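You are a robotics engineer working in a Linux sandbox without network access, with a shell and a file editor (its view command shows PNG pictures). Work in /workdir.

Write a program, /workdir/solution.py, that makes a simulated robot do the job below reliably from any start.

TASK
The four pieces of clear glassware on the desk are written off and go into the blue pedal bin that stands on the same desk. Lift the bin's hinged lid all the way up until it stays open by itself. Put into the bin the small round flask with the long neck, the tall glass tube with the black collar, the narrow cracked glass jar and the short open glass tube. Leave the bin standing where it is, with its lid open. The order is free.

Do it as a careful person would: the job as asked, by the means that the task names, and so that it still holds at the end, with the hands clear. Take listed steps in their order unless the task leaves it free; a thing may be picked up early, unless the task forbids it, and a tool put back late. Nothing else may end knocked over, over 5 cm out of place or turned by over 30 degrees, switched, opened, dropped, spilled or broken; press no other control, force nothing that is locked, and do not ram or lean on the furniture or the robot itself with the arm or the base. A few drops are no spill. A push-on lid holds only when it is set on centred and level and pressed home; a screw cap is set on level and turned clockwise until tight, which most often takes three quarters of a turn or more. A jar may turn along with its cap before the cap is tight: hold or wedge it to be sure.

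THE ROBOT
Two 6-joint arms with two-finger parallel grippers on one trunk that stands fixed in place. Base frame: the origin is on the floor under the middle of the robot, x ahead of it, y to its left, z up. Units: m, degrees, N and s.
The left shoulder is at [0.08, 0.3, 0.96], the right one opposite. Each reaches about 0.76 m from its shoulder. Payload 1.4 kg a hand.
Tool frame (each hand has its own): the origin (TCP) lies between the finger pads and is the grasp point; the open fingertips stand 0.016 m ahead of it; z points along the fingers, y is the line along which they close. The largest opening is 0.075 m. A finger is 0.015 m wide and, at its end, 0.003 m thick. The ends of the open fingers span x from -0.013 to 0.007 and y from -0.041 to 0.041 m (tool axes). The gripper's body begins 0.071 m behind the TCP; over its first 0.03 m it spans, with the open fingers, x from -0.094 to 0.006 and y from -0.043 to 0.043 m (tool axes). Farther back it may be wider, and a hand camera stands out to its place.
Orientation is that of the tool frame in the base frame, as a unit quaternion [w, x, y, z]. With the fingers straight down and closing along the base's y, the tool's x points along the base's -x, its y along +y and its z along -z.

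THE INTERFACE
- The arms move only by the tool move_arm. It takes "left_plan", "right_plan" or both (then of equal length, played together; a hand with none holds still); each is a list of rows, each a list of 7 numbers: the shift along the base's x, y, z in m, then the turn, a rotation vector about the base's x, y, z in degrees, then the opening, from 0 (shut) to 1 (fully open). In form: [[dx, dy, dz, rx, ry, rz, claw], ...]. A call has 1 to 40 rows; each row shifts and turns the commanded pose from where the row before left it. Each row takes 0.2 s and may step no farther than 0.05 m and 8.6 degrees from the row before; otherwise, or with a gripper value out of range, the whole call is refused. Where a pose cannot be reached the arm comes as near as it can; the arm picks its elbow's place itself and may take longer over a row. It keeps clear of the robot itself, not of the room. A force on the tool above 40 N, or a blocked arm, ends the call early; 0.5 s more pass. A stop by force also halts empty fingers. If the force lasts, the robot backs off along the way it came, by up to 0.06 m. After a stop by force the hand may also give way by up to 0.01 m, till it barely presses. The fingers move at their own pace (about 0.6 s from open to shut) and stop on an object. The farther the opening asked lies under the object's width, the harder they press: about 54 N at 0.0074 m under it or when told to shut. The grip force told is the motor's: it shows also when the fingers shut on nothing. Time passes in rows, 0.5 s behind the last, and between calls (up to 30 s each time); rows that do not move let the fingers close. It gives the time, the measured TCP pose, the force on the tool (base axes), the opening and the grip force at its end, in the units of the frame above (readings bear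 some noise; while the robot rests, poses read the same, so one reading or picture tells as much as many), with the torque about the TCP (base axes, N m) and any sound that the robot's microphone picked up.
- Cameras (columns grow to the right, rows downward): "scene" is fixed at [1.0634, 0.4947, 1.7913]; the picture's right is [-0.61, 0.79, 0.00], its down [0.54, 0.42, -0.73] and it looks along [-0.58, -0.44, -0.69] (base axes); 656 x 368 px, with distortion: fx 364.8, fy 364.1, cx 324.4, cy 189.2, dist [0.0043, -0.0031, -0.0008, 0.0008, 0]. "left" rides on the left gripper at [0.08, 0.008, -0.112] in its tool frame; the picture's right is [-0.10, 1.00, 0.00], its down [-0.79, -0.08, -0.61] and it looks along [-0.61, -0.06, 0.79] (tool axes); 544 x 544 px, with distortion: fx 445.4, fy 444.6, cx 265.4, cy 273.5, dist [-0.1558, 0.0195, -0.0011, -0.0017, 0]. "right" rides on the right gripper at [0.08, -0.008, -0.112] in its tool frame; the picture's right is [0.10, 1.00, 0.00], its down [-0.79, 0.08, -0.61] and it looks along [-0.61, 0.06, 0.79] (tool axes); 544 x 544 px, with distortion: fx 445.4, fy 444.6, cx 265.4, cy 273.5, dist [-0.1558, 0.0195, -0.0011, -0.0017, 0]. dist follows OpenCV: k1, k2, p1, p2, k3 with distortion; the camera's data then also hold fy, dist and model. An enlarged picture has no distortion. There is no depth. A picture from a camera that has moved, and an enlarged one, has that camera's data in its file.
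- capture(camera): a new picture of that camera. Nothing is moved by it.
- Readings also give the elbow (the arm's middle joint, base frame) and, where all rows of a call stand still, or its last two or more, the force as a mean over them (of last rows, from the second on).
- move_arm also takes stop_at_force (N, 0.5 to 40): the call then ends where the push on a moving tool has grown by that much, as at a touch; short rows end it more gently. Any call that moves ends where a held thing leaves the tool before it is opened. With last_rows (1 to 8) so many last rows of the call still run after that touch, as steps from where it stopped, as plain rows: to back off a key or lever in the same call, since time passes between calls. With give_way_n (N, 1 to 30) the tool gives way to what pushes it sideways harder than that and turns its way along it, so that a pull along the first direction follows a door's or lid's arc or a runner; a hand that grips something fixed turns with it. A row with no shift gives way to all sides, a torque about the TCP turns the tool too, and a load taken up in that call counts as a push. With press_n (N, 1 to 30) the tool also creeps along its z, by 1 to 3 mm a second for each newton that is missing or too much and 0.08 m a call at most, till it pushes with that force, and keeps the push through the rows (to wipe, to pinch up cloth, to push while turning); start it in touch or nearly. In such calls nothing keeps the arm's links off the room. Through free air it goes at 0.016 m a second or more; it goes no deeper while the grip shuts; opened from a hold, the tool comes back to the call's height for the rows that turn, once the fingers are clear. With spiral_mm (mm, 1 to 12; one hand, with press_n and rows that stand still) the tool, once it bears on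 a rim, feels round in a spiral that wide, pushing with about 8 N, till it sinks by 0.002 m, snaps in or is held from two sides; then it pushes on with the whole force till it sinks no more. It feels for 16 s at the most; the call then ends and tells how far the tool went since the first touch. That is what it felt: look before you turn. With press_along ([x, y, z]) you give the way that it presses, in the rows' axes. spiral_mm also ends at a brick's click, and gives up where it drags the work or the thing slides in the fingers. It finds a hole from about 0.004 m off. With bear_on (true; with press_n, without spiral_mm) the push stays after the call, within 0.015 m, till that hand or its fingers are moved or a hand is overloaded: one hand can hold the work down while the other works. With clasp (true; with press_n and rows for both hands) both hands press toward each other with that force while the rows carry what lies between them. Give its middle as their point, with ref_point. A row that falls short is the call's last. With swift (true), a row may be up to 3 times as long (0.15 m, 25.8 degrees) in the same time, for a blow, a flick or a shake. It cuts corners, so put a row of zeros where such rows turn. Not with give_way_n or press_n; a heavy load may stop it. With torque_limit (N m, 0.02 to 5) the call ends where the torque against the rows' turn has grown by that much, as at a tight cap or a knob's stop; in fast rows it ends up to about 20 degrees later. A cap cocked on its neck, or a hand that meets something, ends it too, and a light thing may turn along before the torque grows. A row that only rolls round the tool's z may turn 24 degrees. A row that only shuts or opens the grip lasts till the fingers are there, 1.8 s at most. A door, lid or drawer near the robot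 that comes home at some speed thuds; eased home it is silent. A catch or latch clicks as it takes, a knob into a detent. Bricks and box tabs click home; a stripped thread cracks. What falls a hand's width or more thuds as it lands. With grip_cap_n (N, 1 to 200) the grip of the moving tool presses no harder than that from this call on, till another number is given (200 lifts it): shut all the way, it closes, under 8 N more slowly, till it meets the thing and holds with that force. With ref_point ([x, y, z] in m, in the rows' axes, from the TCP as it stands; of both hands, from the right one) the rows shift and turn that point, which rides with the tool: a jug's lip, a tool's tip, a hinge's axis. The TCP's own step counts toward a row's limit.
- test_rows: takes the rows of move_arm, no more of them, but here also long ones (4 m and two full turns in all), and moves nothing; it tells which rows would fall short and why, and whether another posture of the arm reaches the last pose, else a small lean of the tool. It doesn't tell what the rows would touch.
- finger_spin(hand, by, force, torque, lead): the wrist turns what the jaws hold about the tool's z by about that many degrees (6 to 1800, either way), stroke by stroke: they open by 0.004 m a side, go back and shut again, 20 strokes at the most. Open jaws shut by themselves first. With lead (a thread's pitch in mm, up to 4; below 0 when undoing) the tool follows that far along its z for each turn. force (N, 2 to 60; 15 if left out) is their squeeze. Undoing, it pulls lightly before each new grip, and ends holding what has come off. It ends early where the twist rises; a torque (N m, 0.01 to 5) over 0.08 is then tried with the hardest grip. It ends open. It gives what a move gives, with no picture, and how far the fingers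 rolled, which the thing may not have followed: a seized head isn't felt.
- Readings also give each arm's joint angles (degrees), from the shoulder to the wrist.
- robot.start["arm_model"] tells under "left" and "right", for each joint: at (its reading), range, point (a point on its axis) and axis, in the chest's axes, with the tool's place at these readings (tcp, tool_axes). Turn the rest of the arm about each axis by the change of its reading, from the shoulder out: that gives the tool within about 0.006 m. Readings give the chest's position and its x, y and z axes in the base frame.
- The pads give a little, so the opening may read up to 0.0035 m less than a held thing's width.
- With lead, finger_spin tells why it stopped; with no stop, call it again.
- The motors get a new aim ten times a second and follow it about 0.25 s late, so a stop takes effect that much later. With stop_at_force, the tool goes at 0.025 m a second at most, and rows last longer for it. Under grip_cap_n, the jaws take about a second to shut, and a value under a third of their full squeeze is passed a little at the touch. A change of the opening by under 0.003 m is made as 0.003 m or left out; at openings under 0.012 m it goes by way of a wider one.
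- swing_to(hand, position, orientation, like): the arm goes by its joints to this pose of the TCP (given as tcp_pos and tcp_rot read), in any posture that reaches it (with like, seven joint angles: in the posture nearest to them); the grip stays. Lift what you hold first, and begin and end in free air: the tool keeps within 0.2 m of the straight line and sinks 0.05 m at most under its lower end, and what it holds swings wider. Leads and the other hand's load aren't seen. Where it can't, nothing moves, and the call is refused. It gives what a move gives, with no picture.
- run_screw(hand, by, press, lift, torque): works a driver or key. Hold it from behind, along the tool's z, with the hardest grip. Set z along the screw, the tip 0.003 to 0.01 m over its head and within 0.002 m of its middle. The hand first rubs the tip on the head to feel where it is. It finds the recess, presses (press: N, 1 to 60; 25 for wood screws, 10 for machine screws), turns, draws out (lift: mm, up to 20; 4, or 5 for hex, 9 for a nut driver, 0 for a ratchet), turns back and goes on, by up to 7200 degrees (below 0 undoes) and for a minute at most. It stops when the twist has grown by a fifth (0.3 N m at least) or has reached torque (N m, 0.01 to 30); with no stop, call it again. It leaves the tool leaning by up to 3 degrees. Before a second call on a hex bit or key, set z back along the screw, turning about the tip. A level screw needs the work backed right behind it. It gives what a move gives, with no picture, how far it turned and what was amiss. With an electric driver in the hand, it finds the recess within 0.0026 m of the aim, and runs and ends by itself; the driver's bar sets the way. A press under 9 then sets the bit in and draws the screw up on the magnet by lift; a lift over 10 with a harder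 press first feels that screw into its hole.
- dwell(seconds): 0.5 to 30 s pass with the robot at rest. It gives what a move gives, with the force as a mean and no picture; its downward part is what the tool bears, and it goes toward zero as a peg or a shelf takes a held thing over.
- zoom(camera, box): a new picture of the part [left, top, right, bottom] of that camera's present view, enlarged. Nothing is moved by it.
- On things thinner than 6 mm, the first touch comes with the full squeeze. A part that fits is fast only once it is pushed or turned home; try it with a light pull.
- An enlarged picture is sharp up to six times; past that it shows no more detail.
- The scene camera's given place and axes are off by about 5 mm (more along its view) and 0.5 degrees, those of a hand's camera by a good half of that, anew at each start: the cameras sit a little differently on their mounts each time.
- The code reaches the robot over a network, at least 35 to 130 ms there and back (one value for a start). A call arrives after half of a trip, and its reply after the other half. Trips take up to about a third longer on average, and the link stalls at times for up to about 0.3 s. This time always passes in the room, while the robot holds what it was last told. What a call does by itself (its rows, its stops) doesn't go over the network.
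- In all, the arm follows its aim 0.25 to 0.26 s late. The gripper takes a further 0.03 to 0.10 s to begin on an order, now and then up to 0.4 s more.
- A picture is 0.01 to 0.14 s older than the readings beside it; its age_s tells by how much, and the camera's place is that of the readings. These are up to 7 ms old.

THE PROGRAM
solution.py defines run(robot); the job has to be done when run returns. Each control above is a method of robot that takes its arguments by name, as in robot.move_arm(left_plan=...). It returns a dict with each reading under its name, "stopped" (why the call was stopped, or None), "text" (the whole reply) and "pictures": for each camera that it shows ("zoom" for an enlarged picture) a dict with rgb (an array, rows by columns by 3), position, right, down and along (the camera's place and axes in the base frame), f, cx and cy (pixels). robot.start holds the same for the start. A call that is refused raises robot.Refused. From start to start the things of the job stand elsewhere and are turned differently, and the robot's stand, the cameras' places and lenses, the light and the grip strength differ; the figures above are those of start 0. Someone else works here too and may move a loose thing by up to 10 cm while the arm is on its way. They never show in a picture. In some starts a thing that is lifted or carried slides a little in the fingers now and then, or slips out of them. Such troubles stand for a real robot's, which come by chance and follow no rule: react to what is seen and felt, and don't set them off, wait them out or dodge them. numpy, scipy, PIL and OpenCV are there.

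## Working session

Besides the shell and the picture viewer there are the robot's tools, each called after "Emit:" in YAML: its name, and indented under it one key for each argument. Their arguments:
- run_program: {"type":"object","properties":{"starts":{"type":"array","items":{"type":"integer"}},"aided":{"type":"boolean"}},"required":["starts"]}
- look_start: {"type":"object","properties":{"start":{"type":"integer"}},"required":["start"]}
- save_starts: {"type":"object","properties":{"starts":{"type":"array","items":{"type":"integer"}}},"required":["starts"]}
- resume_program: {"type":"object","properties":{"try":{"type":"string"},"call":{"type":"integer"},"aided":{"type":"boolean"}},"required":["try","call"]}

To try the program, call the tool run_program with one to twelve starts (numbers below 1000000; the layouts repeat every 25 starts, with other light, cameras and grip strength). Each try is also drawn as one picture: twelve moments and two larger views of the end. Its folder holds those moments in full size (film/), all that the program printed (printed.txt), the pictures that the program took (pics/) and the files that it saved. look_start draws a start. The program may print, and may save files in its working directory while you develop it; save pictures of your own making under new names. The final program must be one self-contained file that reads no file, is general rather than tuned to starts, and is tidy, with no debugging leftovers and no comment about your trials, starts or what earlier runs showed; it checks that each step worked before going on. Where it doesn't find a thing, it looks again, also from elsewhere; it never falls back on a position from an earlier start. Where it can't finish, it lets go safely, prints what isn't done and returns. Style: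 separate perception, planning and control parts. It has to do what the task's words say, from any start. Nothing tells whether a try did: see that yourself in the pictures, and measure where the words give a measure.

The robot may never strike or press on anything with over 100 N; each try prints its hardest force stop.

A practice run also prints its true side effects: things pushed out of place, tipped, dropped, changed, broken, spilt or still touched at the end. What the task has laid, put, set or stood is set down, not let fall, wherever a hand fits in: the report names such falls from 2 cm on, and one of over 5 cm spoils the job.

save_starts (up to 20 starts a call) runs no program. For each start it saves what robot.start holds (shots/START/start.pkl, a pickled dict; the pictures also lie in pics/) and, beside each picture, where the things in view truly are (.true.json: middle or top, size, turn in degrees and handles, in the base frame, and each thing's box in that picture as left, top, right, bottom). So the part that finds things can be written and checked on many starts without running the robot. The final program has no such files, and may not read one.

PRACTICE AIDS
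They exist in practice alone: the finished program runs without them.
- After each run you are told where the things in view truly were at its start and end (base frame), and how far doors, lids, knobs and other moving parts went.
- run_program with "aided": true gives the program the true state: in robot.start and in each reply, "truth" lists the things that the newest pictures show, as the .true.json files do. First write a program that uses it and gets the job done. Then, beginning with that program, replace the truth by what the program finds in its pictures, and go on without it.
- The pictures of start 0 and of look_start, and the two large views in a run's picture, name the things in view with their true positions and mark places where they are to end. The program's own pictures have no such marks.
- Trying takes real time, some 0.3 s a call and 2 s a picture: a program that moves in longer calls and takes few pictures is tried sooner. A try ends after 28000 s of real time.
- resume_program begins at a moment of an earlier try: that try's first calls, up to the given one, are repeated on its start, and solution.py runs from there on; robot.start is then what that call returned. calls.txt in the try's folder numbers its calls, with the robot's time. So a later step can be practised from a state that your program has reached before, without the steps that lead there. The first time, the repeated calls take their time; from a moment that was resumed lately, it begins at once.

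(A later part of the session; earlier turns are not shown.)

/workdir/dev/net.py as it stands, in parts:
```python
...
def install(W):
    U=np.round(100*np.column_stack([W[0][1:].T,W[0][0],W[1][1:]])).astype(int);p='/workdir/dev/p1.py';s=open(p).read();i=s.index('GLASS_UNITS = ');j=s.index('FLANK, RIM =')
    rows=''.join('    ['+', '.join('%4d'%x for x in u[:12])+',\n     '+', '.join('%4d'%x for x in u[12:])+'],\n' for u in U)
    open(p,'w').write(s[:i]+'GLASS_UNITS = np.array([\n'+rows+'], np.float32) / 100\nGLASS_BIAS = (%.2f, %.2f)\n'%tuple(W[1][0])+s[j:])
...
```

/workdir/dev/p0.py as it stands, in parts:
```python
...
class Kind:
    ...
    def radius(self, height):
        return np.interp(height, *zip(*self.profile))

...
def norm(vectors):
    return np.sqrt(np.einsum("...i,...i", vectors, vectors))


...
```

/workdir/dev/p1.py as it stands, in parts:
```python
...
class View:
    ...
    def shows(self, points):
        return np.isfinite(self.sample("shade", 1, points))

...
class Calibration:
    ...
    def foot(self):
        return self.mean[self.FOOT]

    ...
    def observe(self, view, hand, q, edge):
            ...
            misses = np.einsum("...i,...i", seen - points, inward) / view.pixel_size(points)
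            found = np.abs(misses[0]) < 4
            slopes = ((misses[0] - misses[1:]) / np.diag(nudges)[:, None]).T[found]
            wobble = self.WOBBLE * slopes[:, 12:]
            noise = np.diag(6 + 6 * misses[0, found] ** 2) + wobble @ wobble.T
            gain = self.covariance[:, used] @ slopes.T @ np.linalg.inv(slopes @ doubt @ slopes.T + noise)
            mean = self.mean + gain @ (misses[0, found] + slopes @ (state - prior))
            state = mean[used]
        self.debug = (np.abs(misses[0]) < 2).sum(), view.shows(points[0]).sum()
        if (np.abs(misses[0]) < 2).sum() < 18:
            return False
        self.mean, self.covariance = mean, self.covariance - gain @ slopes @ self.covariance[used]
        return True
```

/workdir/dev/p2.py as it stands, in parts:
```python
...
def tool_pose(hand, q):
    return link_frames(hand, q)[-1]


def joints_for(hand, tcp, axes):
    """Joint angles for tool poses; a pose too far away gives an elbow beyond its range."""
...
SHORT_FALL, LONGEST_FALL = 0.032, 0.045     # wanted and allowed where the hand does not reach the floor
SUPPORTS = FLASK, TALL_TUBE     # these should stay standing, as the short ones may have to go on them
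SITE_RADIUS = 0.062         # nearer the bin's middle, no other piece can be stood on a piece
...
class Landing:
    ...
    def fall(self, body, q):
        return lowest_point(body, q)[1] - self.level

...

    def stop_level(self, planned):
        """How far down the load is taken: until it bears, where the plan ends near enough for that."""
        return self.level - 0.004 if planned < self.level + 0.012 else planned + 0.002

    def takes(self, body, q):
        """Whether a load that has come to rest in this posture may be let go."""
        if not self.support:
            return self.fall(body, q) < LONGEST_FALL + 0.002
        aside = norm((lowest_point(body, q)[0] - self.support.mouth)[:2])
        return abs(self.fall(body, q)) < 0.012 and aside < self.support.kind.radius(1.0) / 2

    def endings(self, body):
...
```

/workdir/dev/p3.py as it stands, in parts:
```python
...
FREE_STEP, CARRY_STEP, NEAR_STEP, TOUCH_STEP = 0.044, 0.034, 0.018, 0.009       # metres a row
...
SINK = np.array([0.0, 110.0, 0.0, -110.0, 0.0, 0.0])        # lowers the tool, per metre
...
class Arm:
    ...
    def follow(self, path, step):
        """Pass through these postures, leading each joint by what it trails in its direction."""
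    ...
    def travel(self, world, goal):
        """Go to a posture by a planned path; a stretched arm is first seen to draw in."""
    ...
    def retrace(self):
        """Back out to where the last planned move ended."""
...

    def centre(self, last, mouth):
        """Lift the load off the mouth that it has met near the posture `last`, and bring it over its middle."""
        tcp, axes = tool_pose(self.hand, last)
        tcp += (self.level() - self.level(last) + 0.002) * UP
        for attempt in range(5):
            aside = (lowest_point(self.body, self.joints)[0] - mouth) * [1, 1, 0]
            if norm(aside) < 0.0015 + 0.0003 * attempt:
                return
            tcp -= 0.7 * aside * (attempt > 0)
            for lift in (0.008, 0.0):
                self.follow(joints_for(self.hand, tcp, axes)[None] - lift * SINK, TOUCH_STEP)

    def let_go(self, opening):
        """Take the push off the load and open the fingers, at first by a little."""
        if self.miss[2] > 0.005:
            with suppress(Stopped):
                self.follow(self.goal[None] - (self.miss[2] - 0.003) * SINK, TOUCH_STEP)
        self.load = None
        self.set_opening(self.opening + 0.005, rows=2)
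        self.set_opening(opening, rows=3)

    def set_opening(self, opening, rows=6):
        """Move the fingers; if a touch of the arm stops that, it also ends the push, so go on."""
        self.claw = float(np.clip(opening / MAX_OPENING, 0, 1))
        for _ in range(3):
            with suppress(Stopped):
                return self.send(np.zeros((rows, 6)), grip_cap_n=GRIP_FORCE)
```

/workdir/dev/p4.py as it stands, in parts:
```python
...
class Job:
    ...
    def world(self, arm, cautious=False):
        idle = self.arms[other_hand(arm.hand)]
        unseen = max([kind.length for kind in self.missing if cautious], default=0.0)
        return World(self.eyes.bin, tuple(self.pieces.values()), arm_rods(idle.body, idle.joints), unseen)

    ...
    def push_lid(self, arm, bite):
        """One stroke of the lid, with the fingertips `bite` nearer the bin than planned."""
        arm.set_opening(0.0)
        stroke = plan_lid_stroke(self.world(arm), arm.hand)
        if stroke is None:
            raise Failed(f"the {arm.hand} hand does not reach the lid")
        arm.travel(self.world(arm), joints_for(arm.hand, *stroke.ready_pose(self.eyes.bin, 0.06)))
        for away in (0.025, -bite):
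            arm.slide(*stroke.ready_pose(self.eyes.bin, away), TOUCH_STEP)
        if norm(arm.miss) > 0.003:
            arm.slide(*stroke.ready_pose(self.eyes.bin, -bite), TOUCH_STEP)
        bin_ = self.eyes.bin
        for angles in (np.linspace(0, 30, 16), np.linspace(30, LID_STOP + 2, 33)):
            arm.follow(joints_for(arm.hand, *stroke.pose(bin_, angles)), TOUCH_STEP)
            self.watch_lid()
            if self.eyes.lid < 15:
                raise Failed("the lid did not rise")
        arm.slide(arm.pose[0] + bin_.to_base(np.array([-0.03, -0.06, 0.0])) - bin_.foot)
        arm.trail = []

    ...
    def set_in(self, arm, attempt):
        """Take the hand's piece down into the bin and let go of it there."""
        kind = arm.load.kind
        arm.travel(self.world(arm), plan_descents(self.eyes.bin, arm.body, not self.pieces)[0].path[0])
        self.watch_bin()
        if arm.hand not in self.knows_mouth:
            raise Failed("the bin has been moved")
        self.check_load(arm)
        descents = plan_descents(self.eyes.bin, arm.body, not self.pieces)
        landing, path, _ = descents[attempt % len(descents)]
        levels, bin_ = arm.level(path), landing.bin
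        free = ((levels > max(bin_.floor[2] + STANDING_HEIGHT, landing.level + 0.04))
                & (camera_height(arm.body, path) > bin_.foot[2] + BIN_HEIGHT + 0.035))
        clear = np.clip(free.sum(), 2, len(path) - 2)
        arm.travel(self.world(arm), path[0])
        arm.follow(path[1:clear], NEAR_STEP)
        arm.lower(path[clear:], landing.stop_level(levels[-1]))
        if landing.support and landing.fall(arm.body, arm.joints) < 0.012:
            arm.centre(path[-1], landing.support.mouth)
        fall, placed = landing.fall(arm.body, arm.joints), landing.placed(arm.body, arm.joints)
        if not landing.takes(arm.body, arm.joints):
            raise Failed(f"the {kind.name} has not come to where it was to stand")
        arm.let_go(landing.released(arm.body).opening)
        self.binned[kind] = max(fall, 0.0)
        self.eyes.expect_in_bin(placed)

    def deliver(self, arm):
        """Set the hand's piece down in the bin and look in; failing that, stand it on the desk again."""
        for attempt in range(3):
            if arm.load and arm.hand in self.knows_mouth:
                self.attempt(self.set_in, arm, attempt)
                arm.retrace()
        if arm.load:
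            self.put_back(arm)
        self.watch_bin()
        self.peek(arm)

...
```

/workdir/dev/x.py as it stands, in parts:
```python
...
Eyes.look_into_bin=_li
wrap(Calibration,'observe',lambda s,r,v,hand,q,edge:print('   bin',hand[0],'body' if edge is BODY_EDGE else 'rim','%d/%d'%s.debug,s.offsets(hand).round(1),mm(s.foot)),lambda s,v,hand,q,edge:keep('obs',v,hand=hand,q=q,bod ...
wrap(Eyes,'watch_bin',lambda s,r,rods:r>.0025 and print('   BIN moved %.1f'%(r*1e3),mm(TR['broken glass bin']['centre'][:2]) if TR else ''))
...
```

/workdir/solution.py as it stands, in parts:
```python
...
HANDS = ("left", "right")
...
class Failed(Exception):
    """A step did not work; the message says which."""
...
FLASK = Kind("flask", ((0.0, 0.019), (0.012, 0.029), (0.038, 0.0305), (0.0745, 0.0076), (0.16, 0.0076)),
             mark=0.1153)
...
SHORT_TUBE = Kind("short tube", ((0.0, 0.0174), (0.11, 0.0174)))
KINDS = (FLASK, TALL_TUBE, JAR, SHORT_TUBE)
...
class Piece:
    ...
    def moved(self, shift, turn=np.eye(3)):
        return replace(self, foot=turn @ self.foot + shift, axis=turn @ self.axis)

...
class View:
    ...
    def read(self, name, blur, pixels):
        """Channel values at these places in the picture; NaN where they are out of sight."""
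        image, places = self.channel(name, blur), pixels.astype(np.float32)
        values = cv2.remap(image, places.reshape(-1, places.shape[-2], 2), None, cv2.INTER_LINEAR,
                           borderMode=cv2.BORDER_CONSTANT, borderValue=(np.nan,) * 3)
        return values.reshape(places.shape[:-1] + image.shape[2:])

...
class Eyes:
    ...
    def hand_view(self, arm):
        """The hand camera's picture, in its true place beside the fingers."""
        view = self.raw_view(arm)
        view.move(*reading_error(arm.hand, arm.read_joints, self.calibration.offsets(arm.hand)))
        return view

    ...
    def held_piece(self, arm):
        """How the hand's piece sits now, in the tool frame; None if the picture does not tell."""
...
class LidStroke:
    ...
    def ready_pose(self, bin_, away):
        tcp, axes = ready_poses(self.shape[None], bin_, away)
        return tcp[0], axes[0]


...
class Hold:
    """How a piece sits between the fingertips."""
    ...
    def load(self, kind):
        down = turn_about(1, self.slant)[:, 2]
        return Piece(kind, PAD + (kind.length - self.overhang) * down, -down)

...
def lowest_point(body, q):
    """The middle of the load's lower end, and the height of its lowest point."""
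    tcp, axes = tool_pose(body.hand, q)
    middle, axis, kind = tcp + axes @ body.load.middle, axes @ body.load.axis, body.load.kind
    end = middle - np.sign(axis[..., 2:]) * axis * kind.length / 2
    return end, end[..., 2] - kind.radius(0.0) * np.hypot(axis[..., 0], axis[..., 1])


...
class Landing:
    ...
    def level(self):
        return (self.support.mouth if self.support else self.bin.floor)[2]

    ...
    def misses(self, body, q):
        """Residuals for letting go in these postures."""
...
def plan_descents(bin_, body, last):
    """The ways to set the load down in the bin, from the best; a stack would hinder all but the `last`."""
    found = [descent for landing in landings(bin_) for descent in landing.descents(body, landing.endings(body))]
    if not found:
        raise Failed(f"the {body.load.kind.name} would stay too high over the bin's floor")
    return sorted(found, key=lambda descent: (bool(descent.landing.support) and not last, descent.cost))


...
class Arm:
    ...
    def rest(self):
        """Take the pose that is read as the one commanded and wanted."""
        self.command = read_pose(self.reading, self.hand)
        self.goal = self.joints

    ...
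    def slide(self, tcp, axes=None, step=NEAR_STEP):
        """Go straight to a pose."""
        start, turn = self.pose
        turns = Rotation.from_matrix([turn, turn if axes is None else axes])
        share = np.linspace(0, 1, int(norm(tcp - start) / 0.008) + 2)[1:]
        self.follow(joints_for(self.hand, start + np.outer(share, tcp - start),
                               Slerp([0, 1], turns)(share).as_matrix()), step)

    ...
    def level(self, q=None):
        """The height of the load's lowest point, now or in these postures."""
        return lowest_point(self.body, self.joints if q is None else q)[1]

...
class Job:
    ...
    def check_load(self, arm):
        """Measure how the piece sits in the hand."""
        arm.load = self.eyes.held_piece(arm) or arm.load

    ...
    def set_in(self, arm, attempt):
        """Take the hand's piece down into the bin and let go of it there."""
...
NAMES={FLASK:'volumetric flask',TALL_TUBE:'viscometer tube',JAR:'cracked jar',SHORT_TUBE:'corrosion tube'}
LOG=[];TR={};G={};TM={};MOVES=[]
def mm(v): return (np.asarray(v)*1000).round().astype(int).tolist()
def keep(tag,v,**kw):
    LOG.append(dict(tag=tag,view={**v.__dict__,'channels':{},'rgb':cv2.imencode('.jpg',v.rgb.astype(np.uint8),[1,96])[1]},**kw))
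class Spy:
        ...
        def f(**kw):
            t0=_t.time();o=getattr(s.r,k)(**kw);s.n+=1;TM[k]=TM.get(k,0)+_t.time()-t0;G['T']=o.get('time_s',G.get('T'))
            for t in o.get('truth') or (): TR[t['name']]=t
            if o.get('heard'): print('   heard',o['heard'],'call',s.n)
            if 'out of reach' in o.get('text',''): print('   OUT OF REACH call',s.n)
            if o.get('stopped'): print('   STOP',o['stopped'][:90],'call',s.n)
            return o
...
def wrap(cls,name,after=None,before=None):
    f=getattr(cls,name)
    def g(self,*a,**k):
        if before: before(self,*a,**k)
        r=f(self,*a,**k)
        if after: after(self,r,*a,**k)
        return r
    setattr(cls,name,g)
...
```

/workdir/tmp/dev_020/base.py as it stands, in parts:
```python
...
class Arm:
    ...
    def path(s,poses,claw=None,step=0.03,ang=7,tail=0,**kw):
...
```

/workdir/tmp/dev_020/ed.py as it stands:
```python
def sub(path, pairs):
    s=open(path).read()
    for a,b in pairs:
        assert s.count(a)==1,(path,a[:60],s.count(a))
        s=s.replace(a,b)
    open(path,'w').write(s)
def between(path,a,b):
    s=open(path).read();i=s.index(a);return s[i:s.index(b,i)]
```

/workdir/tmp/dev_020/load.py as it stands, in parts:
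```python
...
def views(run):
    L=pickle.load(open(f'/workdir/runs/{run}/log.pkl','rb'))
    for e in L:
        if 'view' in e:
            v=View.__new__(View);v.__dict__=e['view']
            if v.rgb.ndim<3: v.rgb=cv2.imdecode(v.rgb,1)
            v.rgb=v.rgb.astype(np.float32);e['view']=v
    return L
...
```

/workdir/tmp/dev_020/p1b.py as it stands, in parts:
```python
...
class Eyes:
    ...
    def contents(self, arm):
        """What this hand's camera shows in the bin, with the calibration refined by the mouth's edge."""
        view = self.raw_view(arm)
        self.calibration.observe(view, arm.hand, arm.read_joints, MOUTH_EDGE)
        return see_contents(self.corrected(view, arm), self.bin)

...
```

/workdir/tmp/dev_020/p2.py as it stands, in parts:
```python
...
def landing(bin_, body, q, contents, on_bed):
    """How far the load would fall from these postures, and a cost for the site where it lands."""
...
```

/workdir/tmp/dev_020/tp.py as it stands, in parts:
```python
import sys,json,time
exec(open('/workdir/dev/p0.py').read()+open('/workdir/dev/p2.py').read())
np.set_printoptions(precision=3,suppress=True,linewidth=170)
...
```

```bash
cd /workdir; cat > dev/mkr.py <<'E'
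# usage: mkr.py RUN EXPERIMENT_FILE : builds a resuming solution.py from the run's last ROUTE snapshot
import sys,pickle,subprocess,numpy as np
run,exp=sys.argv[1:3]
st=[e for e in pickle.load(open(f'runs/{run}/log.pkl','rb')) if e['tag']=='state'][-1]
def plain(x):
    if isinstance(x,np.ndarray): return x.tolist()
    if isinstance(x,dict): return {k:plain(v) for k,v in x.items()}
    if isinstance(x,(list,tuple,set)): return [plain(v) for v in x]
    return x.item() if isinstance(x,np.generic) else x
subprocess.run(['./mk','x'])
open('solution.py','a').write('\nST='+repr(plain(st))+'''
def restore(robot):
    A=np.array;K={k.name:k for k in KINDS};pc=lambda p:Piece(K[p[0]],A(p[1]),A(p[2]))
    global mount_error
    G['t0']=_t.time();spy=G['spy']=Spy(robot);G['T']=0
    pics={h:robot.capture(camera=h)['pictures'][h] for h in HANDS}
    spy.start={**robot.dwell(seconds=.5),'pictures':pics};mount_error=lambda *a:0
    j=G['job']=Job(spy);e=j.eyes;e.mounts={h:A(v) for h,v in ST['mounts'].items()}
    e.calibration.mean,e.calibration.covariance=A(ST['mean']),A(ST['cov']);e.scene_foot=A(ST['scene_foot']);e.heading,e.lid=ST['heading'],ST['lid']
    e.contents={K[p[0]]:pc(p) for p in ST['contents']};j.binned={K[k]:h for k,h in ST['binned'].items()};j.knows_mouth=set(ST['knows']);j.origin=pc(ST['pieces'][0])
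    for h,a in j.arms.items(): a.bias=A(ST['arms'][h][2]);a.rest();a.adrift=True
    a=j.arms['left'];a.claw=0.;a.load=Hold(60.,.031).load(SHORT_TUBE);a.rest()
    return j,a
def truth(tag,arm,land):
    G['spy'].capture(camera='left');t=TR[NAMES[SHORT_TUBE]];f=TR[NAMES[FLASK]]
    est=arm.load.moved(*arm.pose) if arm.load else None
    print('  T',tag,'tube-flask',mm(np.subtract(t['centre'],f['centre'])-[0,0,.135]),'tilt',t['tilt'],f['tilt'],'flask err',mm(land.support.middle-f['centre']),
          *(('est mid',mm(est.middle-land.support.middle-[0,0,.135]),'foot',mm(lowest_point(arm.body,arm.joints)[0]-land.support.mouth),'lean',(np.degrees(est.axis[:2])).round(1),'miss',mm(arm.miss)) if est else ()))
'''+open(exp).read())
E
cat > dev/r1.py <<'E'
def run(robot):
    j,arm=restore(robot)
    try:
        j.check_load(arm);land=plan_descents(j.eyes.bin,arm.body,True)[0].landing
        for name in ('follow','set_opening'):
            wrap(Arm,name,lambda s,r,*a,name=name,**k:(not s.load or s.level()<land.level+.03) and truth(name,s,land))
        wrap(Arm,'centre',lambda s,r,*a:(keep('low',j.eyes.hand_view(s),load=(s.load.foot,s.load.axis),pose=s.pose,sup=land.support.foot),j.eyes.held_piece(s)))
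        j.set_in(arm,0)
    finally: pickle.dump(LOG,open('log.pkl','wb'))
E
cp solution.py /tmp/sol_prev.py; python3 dev/mkr.py 044_start210 dev/r1.py
```

```text
2452 solution.py
```

Emit:
resume_program:
  try: "044_start210"
  call: 236
  aided: true

```text
start 210: the program ran to its end; ended at 583 s after 44 calls; force stops 0; side effects: viscometer tube was let fall 3 cm into its place; picture: runs/046_start210/film.png
truly, at the start (base frame, m): broken glass bin lid middle [0.64, 0.049, 1.093], turned to -0.0 degrees (shut 0.0, open 94.0); cracked jar middle [0.556, 0.319, 0.792], turned -75.0 degrees; broken glass bin middle [0.64, 0.05, 0.902], turned 0.0 degrees; volumetric flask middle [0.539, -0.282, 0.81], turned 9.0 degrees; corrosion tube middle [0.702, 0.293, 0.785], turned -53.0 degrees; viscometer tube middle [0.715, -0.275, 0.815], turned 21.0 degrees; broken glass bin pedal middle [0.64, -0.1, 0.769], turned to -0.0 degrees (shut 0.0, open 6.0)
truly, at the end (base frame, m): broken glass bin lid middle [0.64, 0.198, 1.204], turned to 94.0 degrees (shut 0.0, open 94.0); cracked jar middle [0.696, 0.096, 0.986], turned -69.0 degrees; broken glass bin middle [0.64, 0.05, 0.902], turned 0.0 degrees; volumetric flask middle [0.667, -0.005, 0.834], turned 19.0 degrees; corrosion tube middle [0.668, -0.004, 0.969], turned -98.0 degrees; broken glass bin pedal middle [0.64, -0.1, 0.769], turned to -0.0 degrees (shut 0.0, open 6.0)
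truly, parts that move: broken glass bin lid turns from 0 (shut) to 94 (open) degrees: -0 at the start, -0 to 94 on the way, 94 at the end; broken glass bin pedal turns from 0 (shut) to 6 (open) degrees: -0 at the start, -0 to -0 on the way, -0 at the end
   fit#0 short sc 0.95 moved [-1, 2, -1] tilt 0.5 err [0, 5, 0]
   load open 34.7 over 30 slant 60
   fit#1 short sc 0.96 moved [0, 0, 0] tilt 0.5 err [0, 5, 0]
   load open 34.7 over 30 slant 60
  T follow tube-flask [4, -5, 22] tilt 7 0 flask err [-2, 4, 1] est mid [2, -8, 22] foot [8, -6, 22] lean [-6.6 -2.2] miss [0, -1, 0]
  T follow tube-flask [1, -2, 5] tilt 3 0 flask err [-2, 4, 1] est mid [1, -3, 5] foot [3, -1, 5] lean [-1.6 -1.1] miss [0, 1, 0]
  T follow tube-flask [2, -2, 0] tilt 2 0 flask err [-2, 4, 1] est mid [2, -2, -1] foot [2, -2, -1] lean [-0.4 -0.5] miss [1, 0, -1]
  T follow tube-flask [3, -2, 6] tilt 1 0 flask err [-2, 4, 1] est mid [3, -3, 6] foot [3, -2, 6] lean [-0.8 -0. ] miss [1, 0, 8]
  T follow tube-flask [6, -4, 0] tilt 1 1 flask err [-2, 4, 1] est mid [5, -5, -1] foot [6, -5, -1] lean [-1.2  0.2] miss [2, -2, 4]
  T follow tube-flask [7, -4, 0] tilt 1 0 flask err [-2, 4, 1] est mid [7, -5, -1] foot [8, -5, -1] lean [-1.5  0.4] miss [3, -2, 7]
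   LOW short h 159 plan 160 miss [3, -2, 7] gap [52 53 54] [-18, -7, 5] site [34, -60] q [-23.  61.  28.  31.  17.  11.] F [-6.5, 4.3, -0.8] err [-2, 3, 0] tilt 2 call 27
  T follow tube-flask [-2, 0, 4] tilt 2 0 flask err [-2, 4, 1] est mid [-2, -1, 4] foot [-2, 0, 4] lean [ 0.1 -0.5] miss [1, 0, -4]
  T follow tube-flask [2, -1, 0] tilt 2 0 flask err [-2, 4, 1] est mid [2, -2, 1] foot [2, -2, 1] lean [-0.4 -0.3] miss [1, 0, -1]
  T follow tube-flask [-3, 1, 1] tilt 2 0 flask err [-2, 4, 1] est mid [-3, 0, 2] foot [-4, 1, 2] lean [ 0.1 -0.7] miss [0, -1, -7]
  T follow tube-flask [1, 0, 6] tilt 2 0 flask err [-2, 4, 1] est mid [1, -1, 5] foot [1, -1, 5] lean [-0.7 -0.3] miss [1, -1, 4]
   LOW centred [ 1.1 -0.6  5. ] call 35
   fit#3 short sc 1.05 moved [1, 0, 1] tilt 0.9 err [-2, 4, 1]
  T set_opening tube-flask [1, 1, 0] tilt 0 0 flask err [-2, 4, 1]
  T set_opening tube-flask [1, 1, 0] tilt 0 0 flask err [-2, 4, 1]
```

```bash
cd /workdir; cat > dev/e.py <<'E'
from ed import *
sub('dev/p3.py',[(between('dev/p3.py','    def centre(self','    def let_go'),'''    def hop(self, tcp, axes):
        """Go to a pose close by from above, so that the load does not drag on what is under it."""
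        for lift in (0.012, 0.0):
            self.follow(joints_for(self.hand, tcp, axes)[None] - lift * SINK, TOUCH_STEP)

''')])
sub('dev/p2.py',[(between('dev/p2.py','    def stop_level','    def takes'),'''    def stop_level(self, planned):
        """How far down the load is taken: until it bears on the floor, where the plan ends near enough."""
        if self.support:
            return self.level + 0.008
        return self.level - 0.004 if planned < self.level + 0.012 else planned + 0.002

    def offset(self, body, q):
        """From just over the middle of the support's mouth to the load's foot."""
        return np.array([*(lowest_point(body, q)[0] - self.support.mouth)[:2], self.fall(body, q) - HOVER])

'''),
('''        aside = norm((lowest_point(body, q)[0] - self.support.mouth)[:2])
        return abs(self.fall(body, q)) < 0.012 and aside < self.support.kind.radius(1.0) / 2
''','''        offset = self.offset(body, q)
        return abs(offset[2]) < 0.009 and norm(offset[:2]) < 0.45 * self.support.kind.radius(1.0)
'''),
('''SUPPORTS = FLASK''','''HOVER = 0.002               # over the mouth of another piece, on which the load would slide if pressed
SUPPORTS = FLASK''')])
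sub('dev/p4.py',[('''        if landing.support and landing.fall(arm.body, arm.joints) < 0.012:
            arm.centre(path[-1], landing.support.mouth)
''','''        if landing.support and landing.fall(arm.body, arm.joints) < 0.012:
            self.centre(arm, landing, path[-1])
'''),
('''    def deliver(self''','''    def centre(self, arm, landing, last):
        """Bring the hand's piece, near the posture `last`, to just over the middle of its support."""
        (tcp, axes), correction = tool_pose(arm.hand, last), np.zeros(3)
        for attempt in range(7):
            self.check_load(arm)
            offset = landing.offset(arm.body, arm.joints)
            if norm(offset * [1, 1, 0.4]) < 0.0014 + 0.0003 * attempt:
                return
            if attempt:
                correction = np.clip(correction - 0.6 * offset, [-0.008, -0.008, -0.003], 0.008)
            arm.hop(tcp - landing.offset(arm.body, last) + correction, axes)

    def deliver(self''')])
sub('dev/x.py',[(between('dev/x.py',"wrap(Arm,'centre'","def run("),"""wrap(Job,'centre',lambda s,r,arm,land,last:print('   LOW centred',(land.offset(arm.body,arm.joints)*1e3).round(1),'call',G['spy'].n))
""")])
E
PYTHONPATH=dev python3 dev/e.py
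cat > dev/r1.py <<'E'
def run(robot):
    j,arm=restore(robot)
    try:
        j.check_load(arm);land=plan_descents(j.eyes.bin,arm.body,True)[0].landing
        wrap(Arm,'hop',lambda s,r,*a:truth('hop',s,land));wrap(Arm,'lower',lambda s,r,*a:truth('lower',s,land))
        wrap(Arm,'let_go',lambda s,r,*a:truth('RELEASED',s,land))
        for k in range(4):
            load=arm.load;j.set_in(arm,0)
            if TR[NAMES[SHORT_TUBE]]['tilt']>10: break
            arm.set_opening(0.);arm.load=load;del j.eyes.contents[SHORT_TUBE];arm.retrace()
        d=plan_descents(j.eyes.bin,arm.body,True)[0];arm.travel(j.world(arm),d.path[0]);j.check_load(arm);arm.follow(d.path[1:35],NEAR_STEP);arm.follow(d.path[35:],TOUCH_STEP)
        for sunk in (3,6,9,12,6,0,-6,-12):
            arm.follow(d.path[-1:]+sunk/1e3*SINK,TOUCH_STEP);truth('press%d'%sunk,arm,land)
    finally: pickle.dump(LOG,open('log.pkl','wb'))
E
python3 dev/mkr.py 044_start210 dev/r1.py
```

```text
2464 solution.py
```

Emit:
resume_program:
  try: "044_start210"
  call: 236
  aided: true

```text
start 210: the program ran to its end; ended at 752 s after 144 calls; force stops 0; side effects: corrosion tube is still touched; viscometer tube was let fall 3 cm into its place; picture: runs/047_start210/film.png
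truly, at the start (base frame, m): broken glass bin lid middle [0.64, 0.049, 1.093], turned to -0.0 degrees (shut 0.0, open 94.0); cracked jar middle [0.556, 0.319, 0.792], turned -75.0 degrees; broken glass bin middle [0.64, 0.05, 0.902], turned 0.0 degrees; volumetric flask middle [0.539, -0.282, 0.81], turned 9.0 degrees; corrosion tube middle [0.702, 0.293, 0.785], turned -53.0 degrees; viscometer tube middle [0.715, -0.275, 0.815], turned 21.0 degrees; broken glass bin pedal middle [0.64, -0.1, 0.769], turned to -0.0 degrees (shut 0.0, open 6.0)
truly, at the end (base frame, m): broken glass bin lid middle [0.64, 0.198, 1.204], turned to 94.0 degrees (shut 0.0, open 94.0); cracked jar middle [0.696, 0.096, 0.986], turned -69.0 degrees; broken glass bin middle [0.64, 0.05, 0.902], turned 0.0 degrees; volumetric flask middle [0.668, -0.005, 0.834], turned 19.0 degrees; corrosion tube middle [0.657, 0.004, 0.971], turned -108.0 degrees; broken glass bin pedal middle [0.64, -0.1, 0.769], turned to -0.0 degrees (shut 0.0, open 6.0)
truly, parts that move: broken glass bin lid turns from 0 (shut) to 94 (open) degrees: -0 at the start, -0 to 94 on the way, 94 at the end; broken glass bin pedal turns from 0 (shut) to 6 (open) degrees: -0 at the start, -0 to -0 on the way, -0 at the end
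, 1] lean [-0.1 -0.4] miss [0, -1, -1]
   fit#11 short sc 1.18 moved [0, 0, 0] tilt 0.8 err [-2, 1, 2]
   load open 32.8 over 26 slant 60
   LOW centred [-1.4 -0.5 -1.4] call 83
  T RELEASED tube-flask [0, 3, 0] tilt 0 0 flask err [-2, 4, 1]
   shut 0.0328 30.8
   fit#12 short sc 1.17 moved [3, 4, -4] tilt 2.9 err [0, 4, 2]
   load open 32.8 over 25 slant 63
   LOW short h 163 plan 161 miss [1, 0, -2] gap [52 53 54] [-15, -3, 8] site [29, -55] q [-23.  57.  35.  26.  16.  10.] F [-3.9, 1.7, -0.7] err [0, 2, 2] tilt 1 call 105
  T lower tube-flask [0, 0, 2] tilt 3 0 flask err [-2, 4, 1] est mid [2, -2, 3] foot [3, -1, 3] lean [-1.2 -0.8] miss [1, 0, -2]
   fit#13 short sc 1.18 moved [-1, 2, -1] tilt 1.0 err [-1, 4, 1]
   load open 32.8 over 24 slant 62
  T hop tube-flask [-2, 3, 3] tilt 1 0 flask err [-2, 4, 1] est mid [-2, 2, 2] foot [-1, 2, 2] lean [-0.5  0.2] miss [-1, 2, 0]
   fit#14 short sc 1.21 moved [0, 0, 1] tilt 0.5 err [-2, 3, 2]
   load open 32.8 over 25 slant 62
  T hop tube-flask [0, 2, 0] tilt 1 0 flask err [-2, 4, 1] est mid [-1, -1, 2] foot [-1, -1, 2] lean [-0.3 -0.2] miss [-1, 1, 0]
   fit#15 short sc 1.17 moved [-1, 1, -1] tilt 0.1 err [-4, 2, 1]
   load open 32.8 over 23 slant 62
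   LOW centred [-1.4  0.4 -1.4] call 115
  T RELEASED tube-flask [1, 2, 0] tilt 0 0 flask err [-2, 4, 1]
   shut 0.0328 30.4
   fit#16 short sc 1.19 moved [1, 6, -2] tilt 4.0 err [1, 4, 0]
   load open 32.8 over 26 slant 64
  T press3 tube-flask [-6, 7, 1] tilt 2 1 flask err [-4, 6, 1] est mid [-3, 2, 1] foot [-5, 4, 1] lean [ 2.  -1.9] miss [2, -2, 7]
  T press6 tube-flask [-5, 6, 0] tilt 2 2 flask err [-5, 6, 0] est mid [-1, 1, 1] foot [-2, 3, 1] lean [ 1.4 -2. ] miss [3, -2, 10]
  T press9 tube-flask [-4, 6, 0] tilt 1 3 flask err [-6, 6, 0] est mid [1, 2, 1] foot [0, 3, 2] lean [ 1.1 -1.7] miss [4, -1, 13]
  T press12 tube-flask [-3, 5, 1] tilt 1 4 flask err [-8, 7, 0] est mid [4, -1, 2] foot [4, 1, 2] lean [ 0.2 -1.6] miss [5, -3, 17]
  T press6 tube-flask [-3, 5, 1] tilt 1 6 flask err [-10, 8, 0] est mid [7, -1, 2] foot [6, 0, 2] lean [-0.2 -1.1] miss [10, -4, 11]
  T press0 tube-flask [-4, 6, 1] tilt 2 1 flask err [-4, 5, 1] est mid [-2, 1, 2] foot [-3, 3, 2] lean [ 1.4 -2.1] miss [4, -3, 6]
  T press-6 tube-flask [-5, 7, 1] tilt 2 0 flask err [-3, 5, 1] est mid [-3, 4, 1] foot [-5, 6, 1] lean [ 2.  -2.1] miss [5, -1, 0]
  T press-12 tube-flask [-11, 9, 2] tilt 3 0 flask err [-3, 4, 1] est mid [-9, 5, 3] foot [-12, 8, 3] lean [ 2.9 -2.7] miss [2, -1, -4]
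```

```bash
cd /workdir; grep -E "RELEASED|centred" runs/047_start210/printed.txt | cut -c1-80; for f in runs/04[1-4]_start*/printed.txt; do grep -A3 "^LID" $f | grep slide | head -3 | sed 's/.*err//' | tr -d '\n'; echo -n " | "; done; echo
cat > dev/e.py <<'E'
from ed import *
sub('dev/p1.py',[('''        self.debug = (np.abs(misses[0]) < 2).sum(), view.shows(points[0]).sum()
''','')])
sub('dev/x.py',[("'%d/%d'%s.debug,","r,")])
sub('dev/p4.py',[('''            arm.slide(*stroke.ready_pose(self.eyes.bin, away), TOUCH_STEP)
''','''            arm.slide(*stroke.ready_pose(self.eyes.bin, away), TOUCH_STEP)
            if norm(arm.miss) > 0.012:
                raise Failed(f"something holds the {arm.hand} hand back from the lid")
''')])
E
PYTHONPATH=dev python3 dev/e.py; ./mk; awk 'length>120{print FILENAME": "FNR": "length}' solution.py; python3 -m pyflakes solution.py 2>&1 | head; python3 - <<'E'
import re,ast
s=open('/workdir/solution.py').read();t=ast.parse(s)
names=set()
for n in ast.walk(t):
    if isinstance(n,(ast.FunctionDef,ast.ClassDef)): names.add(n.name)
for n in t.body:
    if isinstance(n,ast.Assign):
        for x in ast.walk(n.targets[0]):
            if isinstance(x,ast.Name): names.add(x.id)
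print([n for n in names if len(re.findall(r'\b'+n+r'\b',s))<2])
print([m.start() for m in re.finditer(r'\n\n\n\n',s)], [s[m.start():m.start()+60] for m in re.finditer(r'[^\n]\n{1,2}(def |class |# ---.*\n# [A-Z])',s) if 'dataclass' not in s[m.start()-40:m.start()+1]])
E
```

```text
   LOW centred [ 0.8 -0.  -1.3] call 26
  T RELEASED tube-flask [1, 1, 0] tilt 0 0 flask err [-2, 4, 1]
   LOW centred [-0.7 -0.7 -1.5] call 51
  T RELEASED tube-flask [-2, 2, 0] tilt 0 0 flask err [-2, 4, 1]
   LOW centred [-1.4 -0.5 -1.4] call 83
  T RELEASED tube-flask [0, 3, 0] tilt 0 0 flask err [-2, 4, 1]
   LOW centred [-1.4  0.4 -1.4] call 115
  T RELEASED tube-flask [1, 2, 0] tilt 0 0 flask err [-2, 4, 1]
 [1, 0, -1] [0, -2, -3] |  [-1, 0, -1] [0, -1, 0] |  |  |  [0, -2, -5] [0, 0, -3] |  [1, 0, -2] [0, -1, -3] |  [-1, 1, -1] [-1, -3, 1] |  [0, 1, 1] [1, -4, 0] |  [1, -1, -2] [2, -2, -2] |  [0, 0, 0] [2, -4, 1] |  [0, 0, -4] [1, -2, -2] |  [0, 0, 0] [0, -1, -1] |  [-1, -1, 0] [-1, -2, -1] |  [0, 0, 0] [-1, -3, 0] |  [6, -18, -2] [9, -18, -1] [-8, -20, -3] |  [0, 0, 0] [2, -2, 0] | 
2388 solution.py
python3.13: No module named pyflakes
[]
[] ['p\n\n# -------------------------------------------------------', 'w\n# --------------------------------------------------------']
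```

```bash
cd /workdir; printf '\n' >> dev/p0.py; printf '\n\n' >> dev/p1b.py; ./mk; grep -n -B4 "^# Perception: pictures\|^# Planning: kinem" solution.py | cut -c1-60; mkdir -p bak/c5; cp dev/p*.py dev/x.py solution.py bak/c5/
```

```text
2391 solution.py
198-
199-
200-
201-# ------------------------------------------------------
202:# Perception: pictures and outlines
--
919-        return view
920-
921-
922-# ------------------------------------------------------
923:# Planning: kinematics and collision model
```

Emit:
run_program:
  starts: [220,321,322,323,324,335]

```text
start 220: the program ran to its end; ended at 995 s after 343 calls; force stops 0; side effects: corrosion tube was let fall 2 cm into its place; picture: runs/048_start220/film.png
truly, at the start (base frame, m): broken glass bin lid middle [0.59, 0.049, 1.093], turned to -0.0 degrees (shut 0.0, open 94.0); cracked jar middle [0.469, 0.338, 0.792], turned 112.0 degrees; broken glass bin middle [0.59, 0.05, 0.902], turned 0.0 degrees; volumetric flask middle [0.535, -0.186, 0.81], turned 158.0 degrees; corrosion tube middle [0.672, 0.375, 0.785], turned -34.0 degrees; viscometer tube middle [0.695, -0.255, 0.815], turned 153.0 degrees; broken glass bin pedal middle [0.59, -0.1, 0.769], turned to -0.0 degrees (shut 0.0, open 6.0)
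truly, at the end (base frame, m): broken glass bin lid middle [0.592, 0.199, 1.204], turned to 94.0 degrees (shut 0.0, open 94.0); cracked jar middle [0.62, 0.002, 0.816], turned 35.0 degrees; broken glass bin middle [0.591, 0.051, 0.902], turned -1.0 degrees; volumetric flask middle [0.637, 0.113, 0.834], turned -105.0 degrees; corrosion tube middle [0.555, 0.007, 0.809], turned -109.0 degrees; viscometer tube middle [0.637, 0.053, 0.839], turned -164.0 degrees
truly, parts that move: broken glass bin lid turns from 0 (shut) to 94 (open) degrees: -0 at the start, -0 to 94 on the way, 94 at the end; broken glass bin pedal turns from 0 (shut) to 6 (open) degrees: -0 at the start, -0 to -0 on the way, -0 at the end
Trouble: the short tube would stay too high over the bin's floor
Trouble: the short tube would stay too high over the bin's floor
Trouble: the short tube would stay too high over the bin's floor
Trouble: the short tube has slid to the fingers' ends
Trouble: the short tube has not come to where it was to stand
Trouble: the left arm stopped: stopped in row 4 (left hand): the arm was blocked; the commanded pose is now the measured one
The flask is in the bin, let go from 15 mm.
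The tall tube with the collar is in the bin, let go from 12 mm.
The cracked jar is in the bin, let go from 36 mm.
The short tube is in the bin, let go from 38 mm.
The lid stands open.

start 321: the program ran to its end; ended at 732 s after 254 calls; force stops 0; side effects: cracked jar was let fall 3 cm into its place; picture: runs/048_start321/film.png
truly, at the start (base frame, m): broken glass bin lid middle [0.59, 0.049, 1.093], turned to -0.0 degrees (shut 0.0, open 94.0); cracked jar middle [0.525, 0.334, 0.792], turned -170.0 degrees; broken glass bin middle [0.59, 0.05, 0.902], turned 0.0 degrees; volumetric flask middle [0.492, -0.197, 0.81], turned -172.0 degrees; corrosion tube middle [0.616, 0.285, 0.785], turned 100.0 degrees; viscometer tube middle [0.675, -0.258, 0.815], turned 44.0 degrees; broken glass bin pedal middle [0.59, -0.1, 0.769], turned to -0.0 degrees (shut 0.0, open 6.0)
truly, at the end (base frame, m): broken glass bin lid middle [0.593, 0.201, 1.204], turned to 94.0 degrees (shut 0.0, open 94.0); cracked jar middle [0.603, -0.003, 0.816], turned 115.0 degrees; broken glass bin middle [0.589, 0.053, 0.902], turned -1.0 degrees; volumetric flask middle [0.627, 0.111, 0.834], turned -92.0 degrees; corrosion tube middle [0.626, 0.113, 0.969], turned 148.0 degrees; viscometer tube middle [0.639, 0.053, 0.839], turned 103.0 degrees; broken glass bin pedal middle [0.586, -0.097, 0.769], turned to -0.0 degrees (shut 0.0, open 6.0)
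truly, parts that move: broken glass bin lid turns from 0 (shut) to 94 (open) degrees: -0 at the start, -0 to 94 on the way, 94 at the end; broken glass bin pedal turns from 0 (shut) to 6 (open) degrees: -0 at the start, -0 to -0 on the way, -0 at the end
Trouble: the flask has slipped out
The flask is in the bin, let go from 12 mm.
The tall tube with the collar is in the bin, let go from 16 mm.
The cracked jar is in the bin, let go from 33 mm.
The short tube is in the bin, let go from 2 mm.
The lid stands open.

start 322: the program ran to its end; ended at 780 s after 267 calls; force stops 0; side effects: none; picture: runs/048_start322/film.png
truly, at the start (base frame, m): broken glass bin lid middle [0.59, 0.049, 1.093], turned to -0.0 degrees (shut 0.0, open 94.0); cracked jar middle [0.481, 0.296, 0.792], turned 43.0 degrees; broken glass bin middle [0.59, 0.05, 0.902], turned 0.0 degrees; volumetric flask middle [0.504, -0.132, 0.81], turned 103.0 degrees; corrosion tube middle [0.589, 0.246, 0.785], turned -163.0 degrees; viscometer tube middle [0.626, -0.295, 0.815], turned 25.0 degrees; broken glass bin pedal middle [0.59, -0.1, 0.769], turned to -0.0 degrees (shut 0.0, open 6.0)
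truly, at the end (base frame, m): broken glass bin lid middle [0.593, 0.201, 1.204], turned to 94.0 degrees (shut 0.0, open 94.0); cracked jar middle [0.606, 0.003, 0.816], turned -38.0 degrees; broken glass bin middle [0.589, 0.053, 0.902], turned -1.0 degrees; volumetric flask middle [0.622, 0.119, 0.834], turned 144.0 degrees; corrosion tube middle [0.625, 0.12, 0.969], turned -100.0 degrees; viscometer tube middle [0.643, 0.058, 0.839], turned 78.0 degrees; broken glass bin pedal middle [0.586, -0.097, 0.769], turned to -0.0 degrees (shut 0.0, open 6.0)
truly, parts that move: broken glass bin lid turns from 0 (shut) to 94 (open) degrees: -0 at the start, -0 to 94 on the way, 94 at the end; broken glass bin pedal turns from 0 (shut) to 6 (open) degrees: -0 at the start, -0 to -0 on the way, -0 at the end
Trouble: the tall tube with the collar has slid to the fingers' ends
The flask is in the bin, let go from 13 mm.
The tall tube with the collar is in the bin, let go from 15 mm.
The cracked jar is in the bin, let go from 29 mm.
The short tube is in the bin, let go from 5 mm.
The lid stands open.

start 323: the program ran to its end; ended at 796 s after 252 calls; force stops 0; side effects: cracked jar was let fall 3 cm into its place; picture: runs/048_start323/film.png
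truly, at the start (base frame, m): broken glass bin lid middle [0.59, 0.099, 1.093], turned to -0.0 degrees (shut 0.0, open 94.0); cracked jar middle [0.557, 0.288, 0.792], turned 48.0 degrees; broken glass bin middle [0.59, 0.1, 0.902], turned 0.0 degrees; volumetric flask middle [0.48, -0.147, 0.81], turned 83.0 degrees; corrosion tube middle [0.618, 0.405, 0.785], turned -36.0 degrees; viscometer tube middle [0.666, -0.294, 0.815], turned 87.0 degrees; broken glass bin pedal middle [0.59, -0.05, 0.769], turned to -0.0 degrees (shut 0.0, open 6.0)
truly, at the end (base frame, m): broken glass bin lid middle [0.591, 0.249, 1.204], turned to 94.0 degrees (shut 0.0, open 94.0); cracked jar middle [0.597, 0.044, 0.816], turned 39.0 degrees; broken glass bin middle [0.59, 0.101, 0.902], turned 0.0 degrees; volumetric flask middle [0.615, 0.162, 0.834], turned 167.0 degrees; corrosion tube middle [0.652, 0.117, 0.979], turned -33.0 degrees; viscometer tube middle [0.655, 0.114, 0.839], turned 168.0 degrees; broken glass bin pedal middle [0.589, -0.049, 0.769], turned to -0.0 degrees (shut 0.0, open 6.0)
truly, parts that move: broken glass bin lid turns from 0 (shut) to 94 (open) degrees: -0 at the start, -0 to 94 on the way, 94 at the end; broken glass bin pedal turns from 0 (shut) to 6 (open) degrees: -0 at the start, -0 to -0 on the way, -0 at the end
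Trouble: the right arm stopped: stopped in row 25 (right hand): the arm was blocked (hand on something outside); the commanded pose is now the measured one
Trouble: the flask is not where it was
Trouble: the tall tube with the collar cannot be taken as planned
The flask is in the bin, let go from 10 mm.
The tall tube with the collar is in the bin, let go from 14 mm.
The cracked jar is in the bin, let go from 27 mm.
The short tube is in the bin, let go from 1 mm.
The lid stands open.

start 324: the program ran to its end; ended at 736 s after 249 calls; force stops 0; side effects: cracked jar was let fall 3 cm into its place; picture: runs/048_start324/film.png
truly, at the start (base frame, m): broken glass bin lid middle [0.59, -0.001, 1.093], turned to -0.0 degrees (shut 0.0, open 94.0); cracked jar middle [0.502, 0.323, 0.792], turned -19.0 degrees; broken glass bin middle [0.59, 0.0, 0.902], turned 0.0 degrees; volumetric flask middle [0.549, -0.315, 0.81], turned 36.0 degrees; corrosion tube middle [0.468, 0.221, 0.785], turned -129.0 degrees; viscometer tube middle [0.573, -0.395, 0.815], turned 78.0 degrees; broken glass bin pedal middle [0.59, -0.15, 0.769], turned to -0.0 degrees (shut 0.0, open 6.0)
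truly, at the end (base frame, m): broken glass bin lid middle [0.591, 0.15, 1.204], turned to 94.0 degrees (shut 0.0, open 94.0); cracked jar middle [0.594, -0.057, 0.816], turned -81.0 degrees; broken glass bin middle [0.589, 0.002, 0.902], turned -1.0 degrees; volumetric flask middle [0.56, 0.065, 0.834], turned 145.0 degrees; corrosion tube middle [0.647, -0.037, 0.979], turned -106.0 degrees; viscometer tube middle [0.65, -0.041, 0.839], turned 71.0 degrees; broken glass bin pedal middle [0.587, -0.148, 0.769], turned to -0.0 degrees (shut 0.0, open 6.0)
truly, parts that move: broken glass bin lid turns from 0 (shut) to 94 (open) degrees: -0 at the start, -0 to 94 on the way, 94 at the end; broken glass bin pedal turns from 0 (shut) to 6 (open) degrees: -0 at the start, -0 to -0 on the way, -0 at the end
Trouble: the cracked jar would stay too high over the bin's floor
Trouble: the cracked jar would stay too high over the bin's floor
Trouble: the cracked jar would stay too high over the bin's floor
The flask is in the bin, let go from 11 mm.
The tall tube with the collar is in the bin, let go from 15 mm.
The cracked jar is in the bin, let go from 42 mm.
The short tube is in the bin, let go from 0 mm.
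The lid stands open.

start 335: the program ran to its end; ended at 783 s after 296 calls; force stops 0; side effects: none; picture: runs/048_start335/film.png
truly, at the start (base frame, m): broken glass bin lid middle [0.64, 0.049, 1.093], turned to -0.0 degrees (shut 0.0, open 94.0); cracked jar middle [0.556, 0.319, 0.792], turned -75.0 degrees; broken glass bin middle [0.64, 0.05, 0.902], turned 0.0 degrees; volumetric flask middle [0.539, -0.282, 0.81], turned 9.0 degrees; corrosion tube middle [0.702, 0.293, 0.785], turned -53.0 degrees; viscometer tube middle [0.715, -0.275, 0.815], turned 21.0 degrees; broken glass bin pedal middle [0.64, -0.1, 0.769], turned to -0.0 degrees (shut 0.0, open 6.0)
truly, at the end (base frame, m): broken glass bin lid middle [0.645, 0.204, 1.204], turned to 94.0 degrees (shut 0.0, open 94.0); cracked jar middle [0.699, 0.108, 0.986], turned -60.0 degrees; broken glass bin middle [0.639, 0.056, 0.902], turned -2.0 degrees; volumetric flask middle [0.662, -0.005, 0.834], turned 9.0 degrees; corrosion tube middle [0.661, -0.004, 0.969], turned -105.0 degrees; viscometer tube middle [0.693, 0.108, 0.839], turned 94.0 degrees
truly, parts that move: broken glass bin lid turns from 0 (shut) to 94 (open) degrees: -0 at the start, -0 to 94 on the way, 94 at the end; broken glass bin pedal turns from 0 (shut) to 6 (open) degrees: -0 at the start, -0 to -0 on the way, -0 at the end
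The flask is in the bin, let go from 28 mm.
The tall tube with the collar is in the bin, let go from 44 mm.
The cracked jar is in the bin, let go from 1 mm.
The short tube is in the bin, let go from 4 mm.
The lid stands open.
```

```bash
cd /workdir; cmp solution.py runs/048_start335/solution.py && echo same; sed -n 1,45p runs/048_start323/calls.txt | cut -c1-60 | paste - - -; ls runs/048_start323/pics | grep png | head -24 | tr '\n' ' '
```

```text
same
1 2.1 s move_arm	2 4.1 s move_arm	3 4.2 s capture
4 4.9 s capture	5 5.8 s zoom	6 8.8 s zoom
7 9.5 s zoom	8 11.1 s zoom	9 16.5 s move_arm
10 16.5 s capture	11 21.7 s move_arm	12 21.8 s capture
13 28.3 s move_arm	14 28.3 s capture	15 33.2 s move_arm
16 33.3 s capture	17 38.7 s move_arm	18 42.6 s move_arm
19 42.6 s capture	20 47.8 s move_arm	21 47.8 s capture
22 54.6 s move_arm	23 54.6 s capture	24 59.9 s move_arm
25 59.9 s capture	26 69.3 s move_arm	27 77.3 s move_arm
28 79.0 s move_arm	29 80.6 s move_arm	30 86.6 s move_arm
31 93.6 s move_arm	32 94.5 s swing_to	33 99.9 s move_arm
34 100.0 s capture	35 105.4 s move_arm	36 105.5 s capture
37 112.0 s move_arm	38 112.1 s capture	39 117.4 s move_arm
40 117.4 s capture	41 123.0 s move_arm	42 123.1 s capture
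43 129.6 s move_arm	44 137.5 s move_arm	45 139.3 s move_arm
000_left.png 000_right.png 000_scene.png 003_scene.png 004_scene.png 005_zoom.png 006_zoom.png 007_zoom.png 008_zoom.png 012_right.png 015_right.png 018_right.png 020_right.png 025_left.png 028_left.png 031_left.png 034_scene.png 048_right.png 051_right.png 054_right.png 056_right.png 059_scene.png 068_scene.png 071_scene.png 
```

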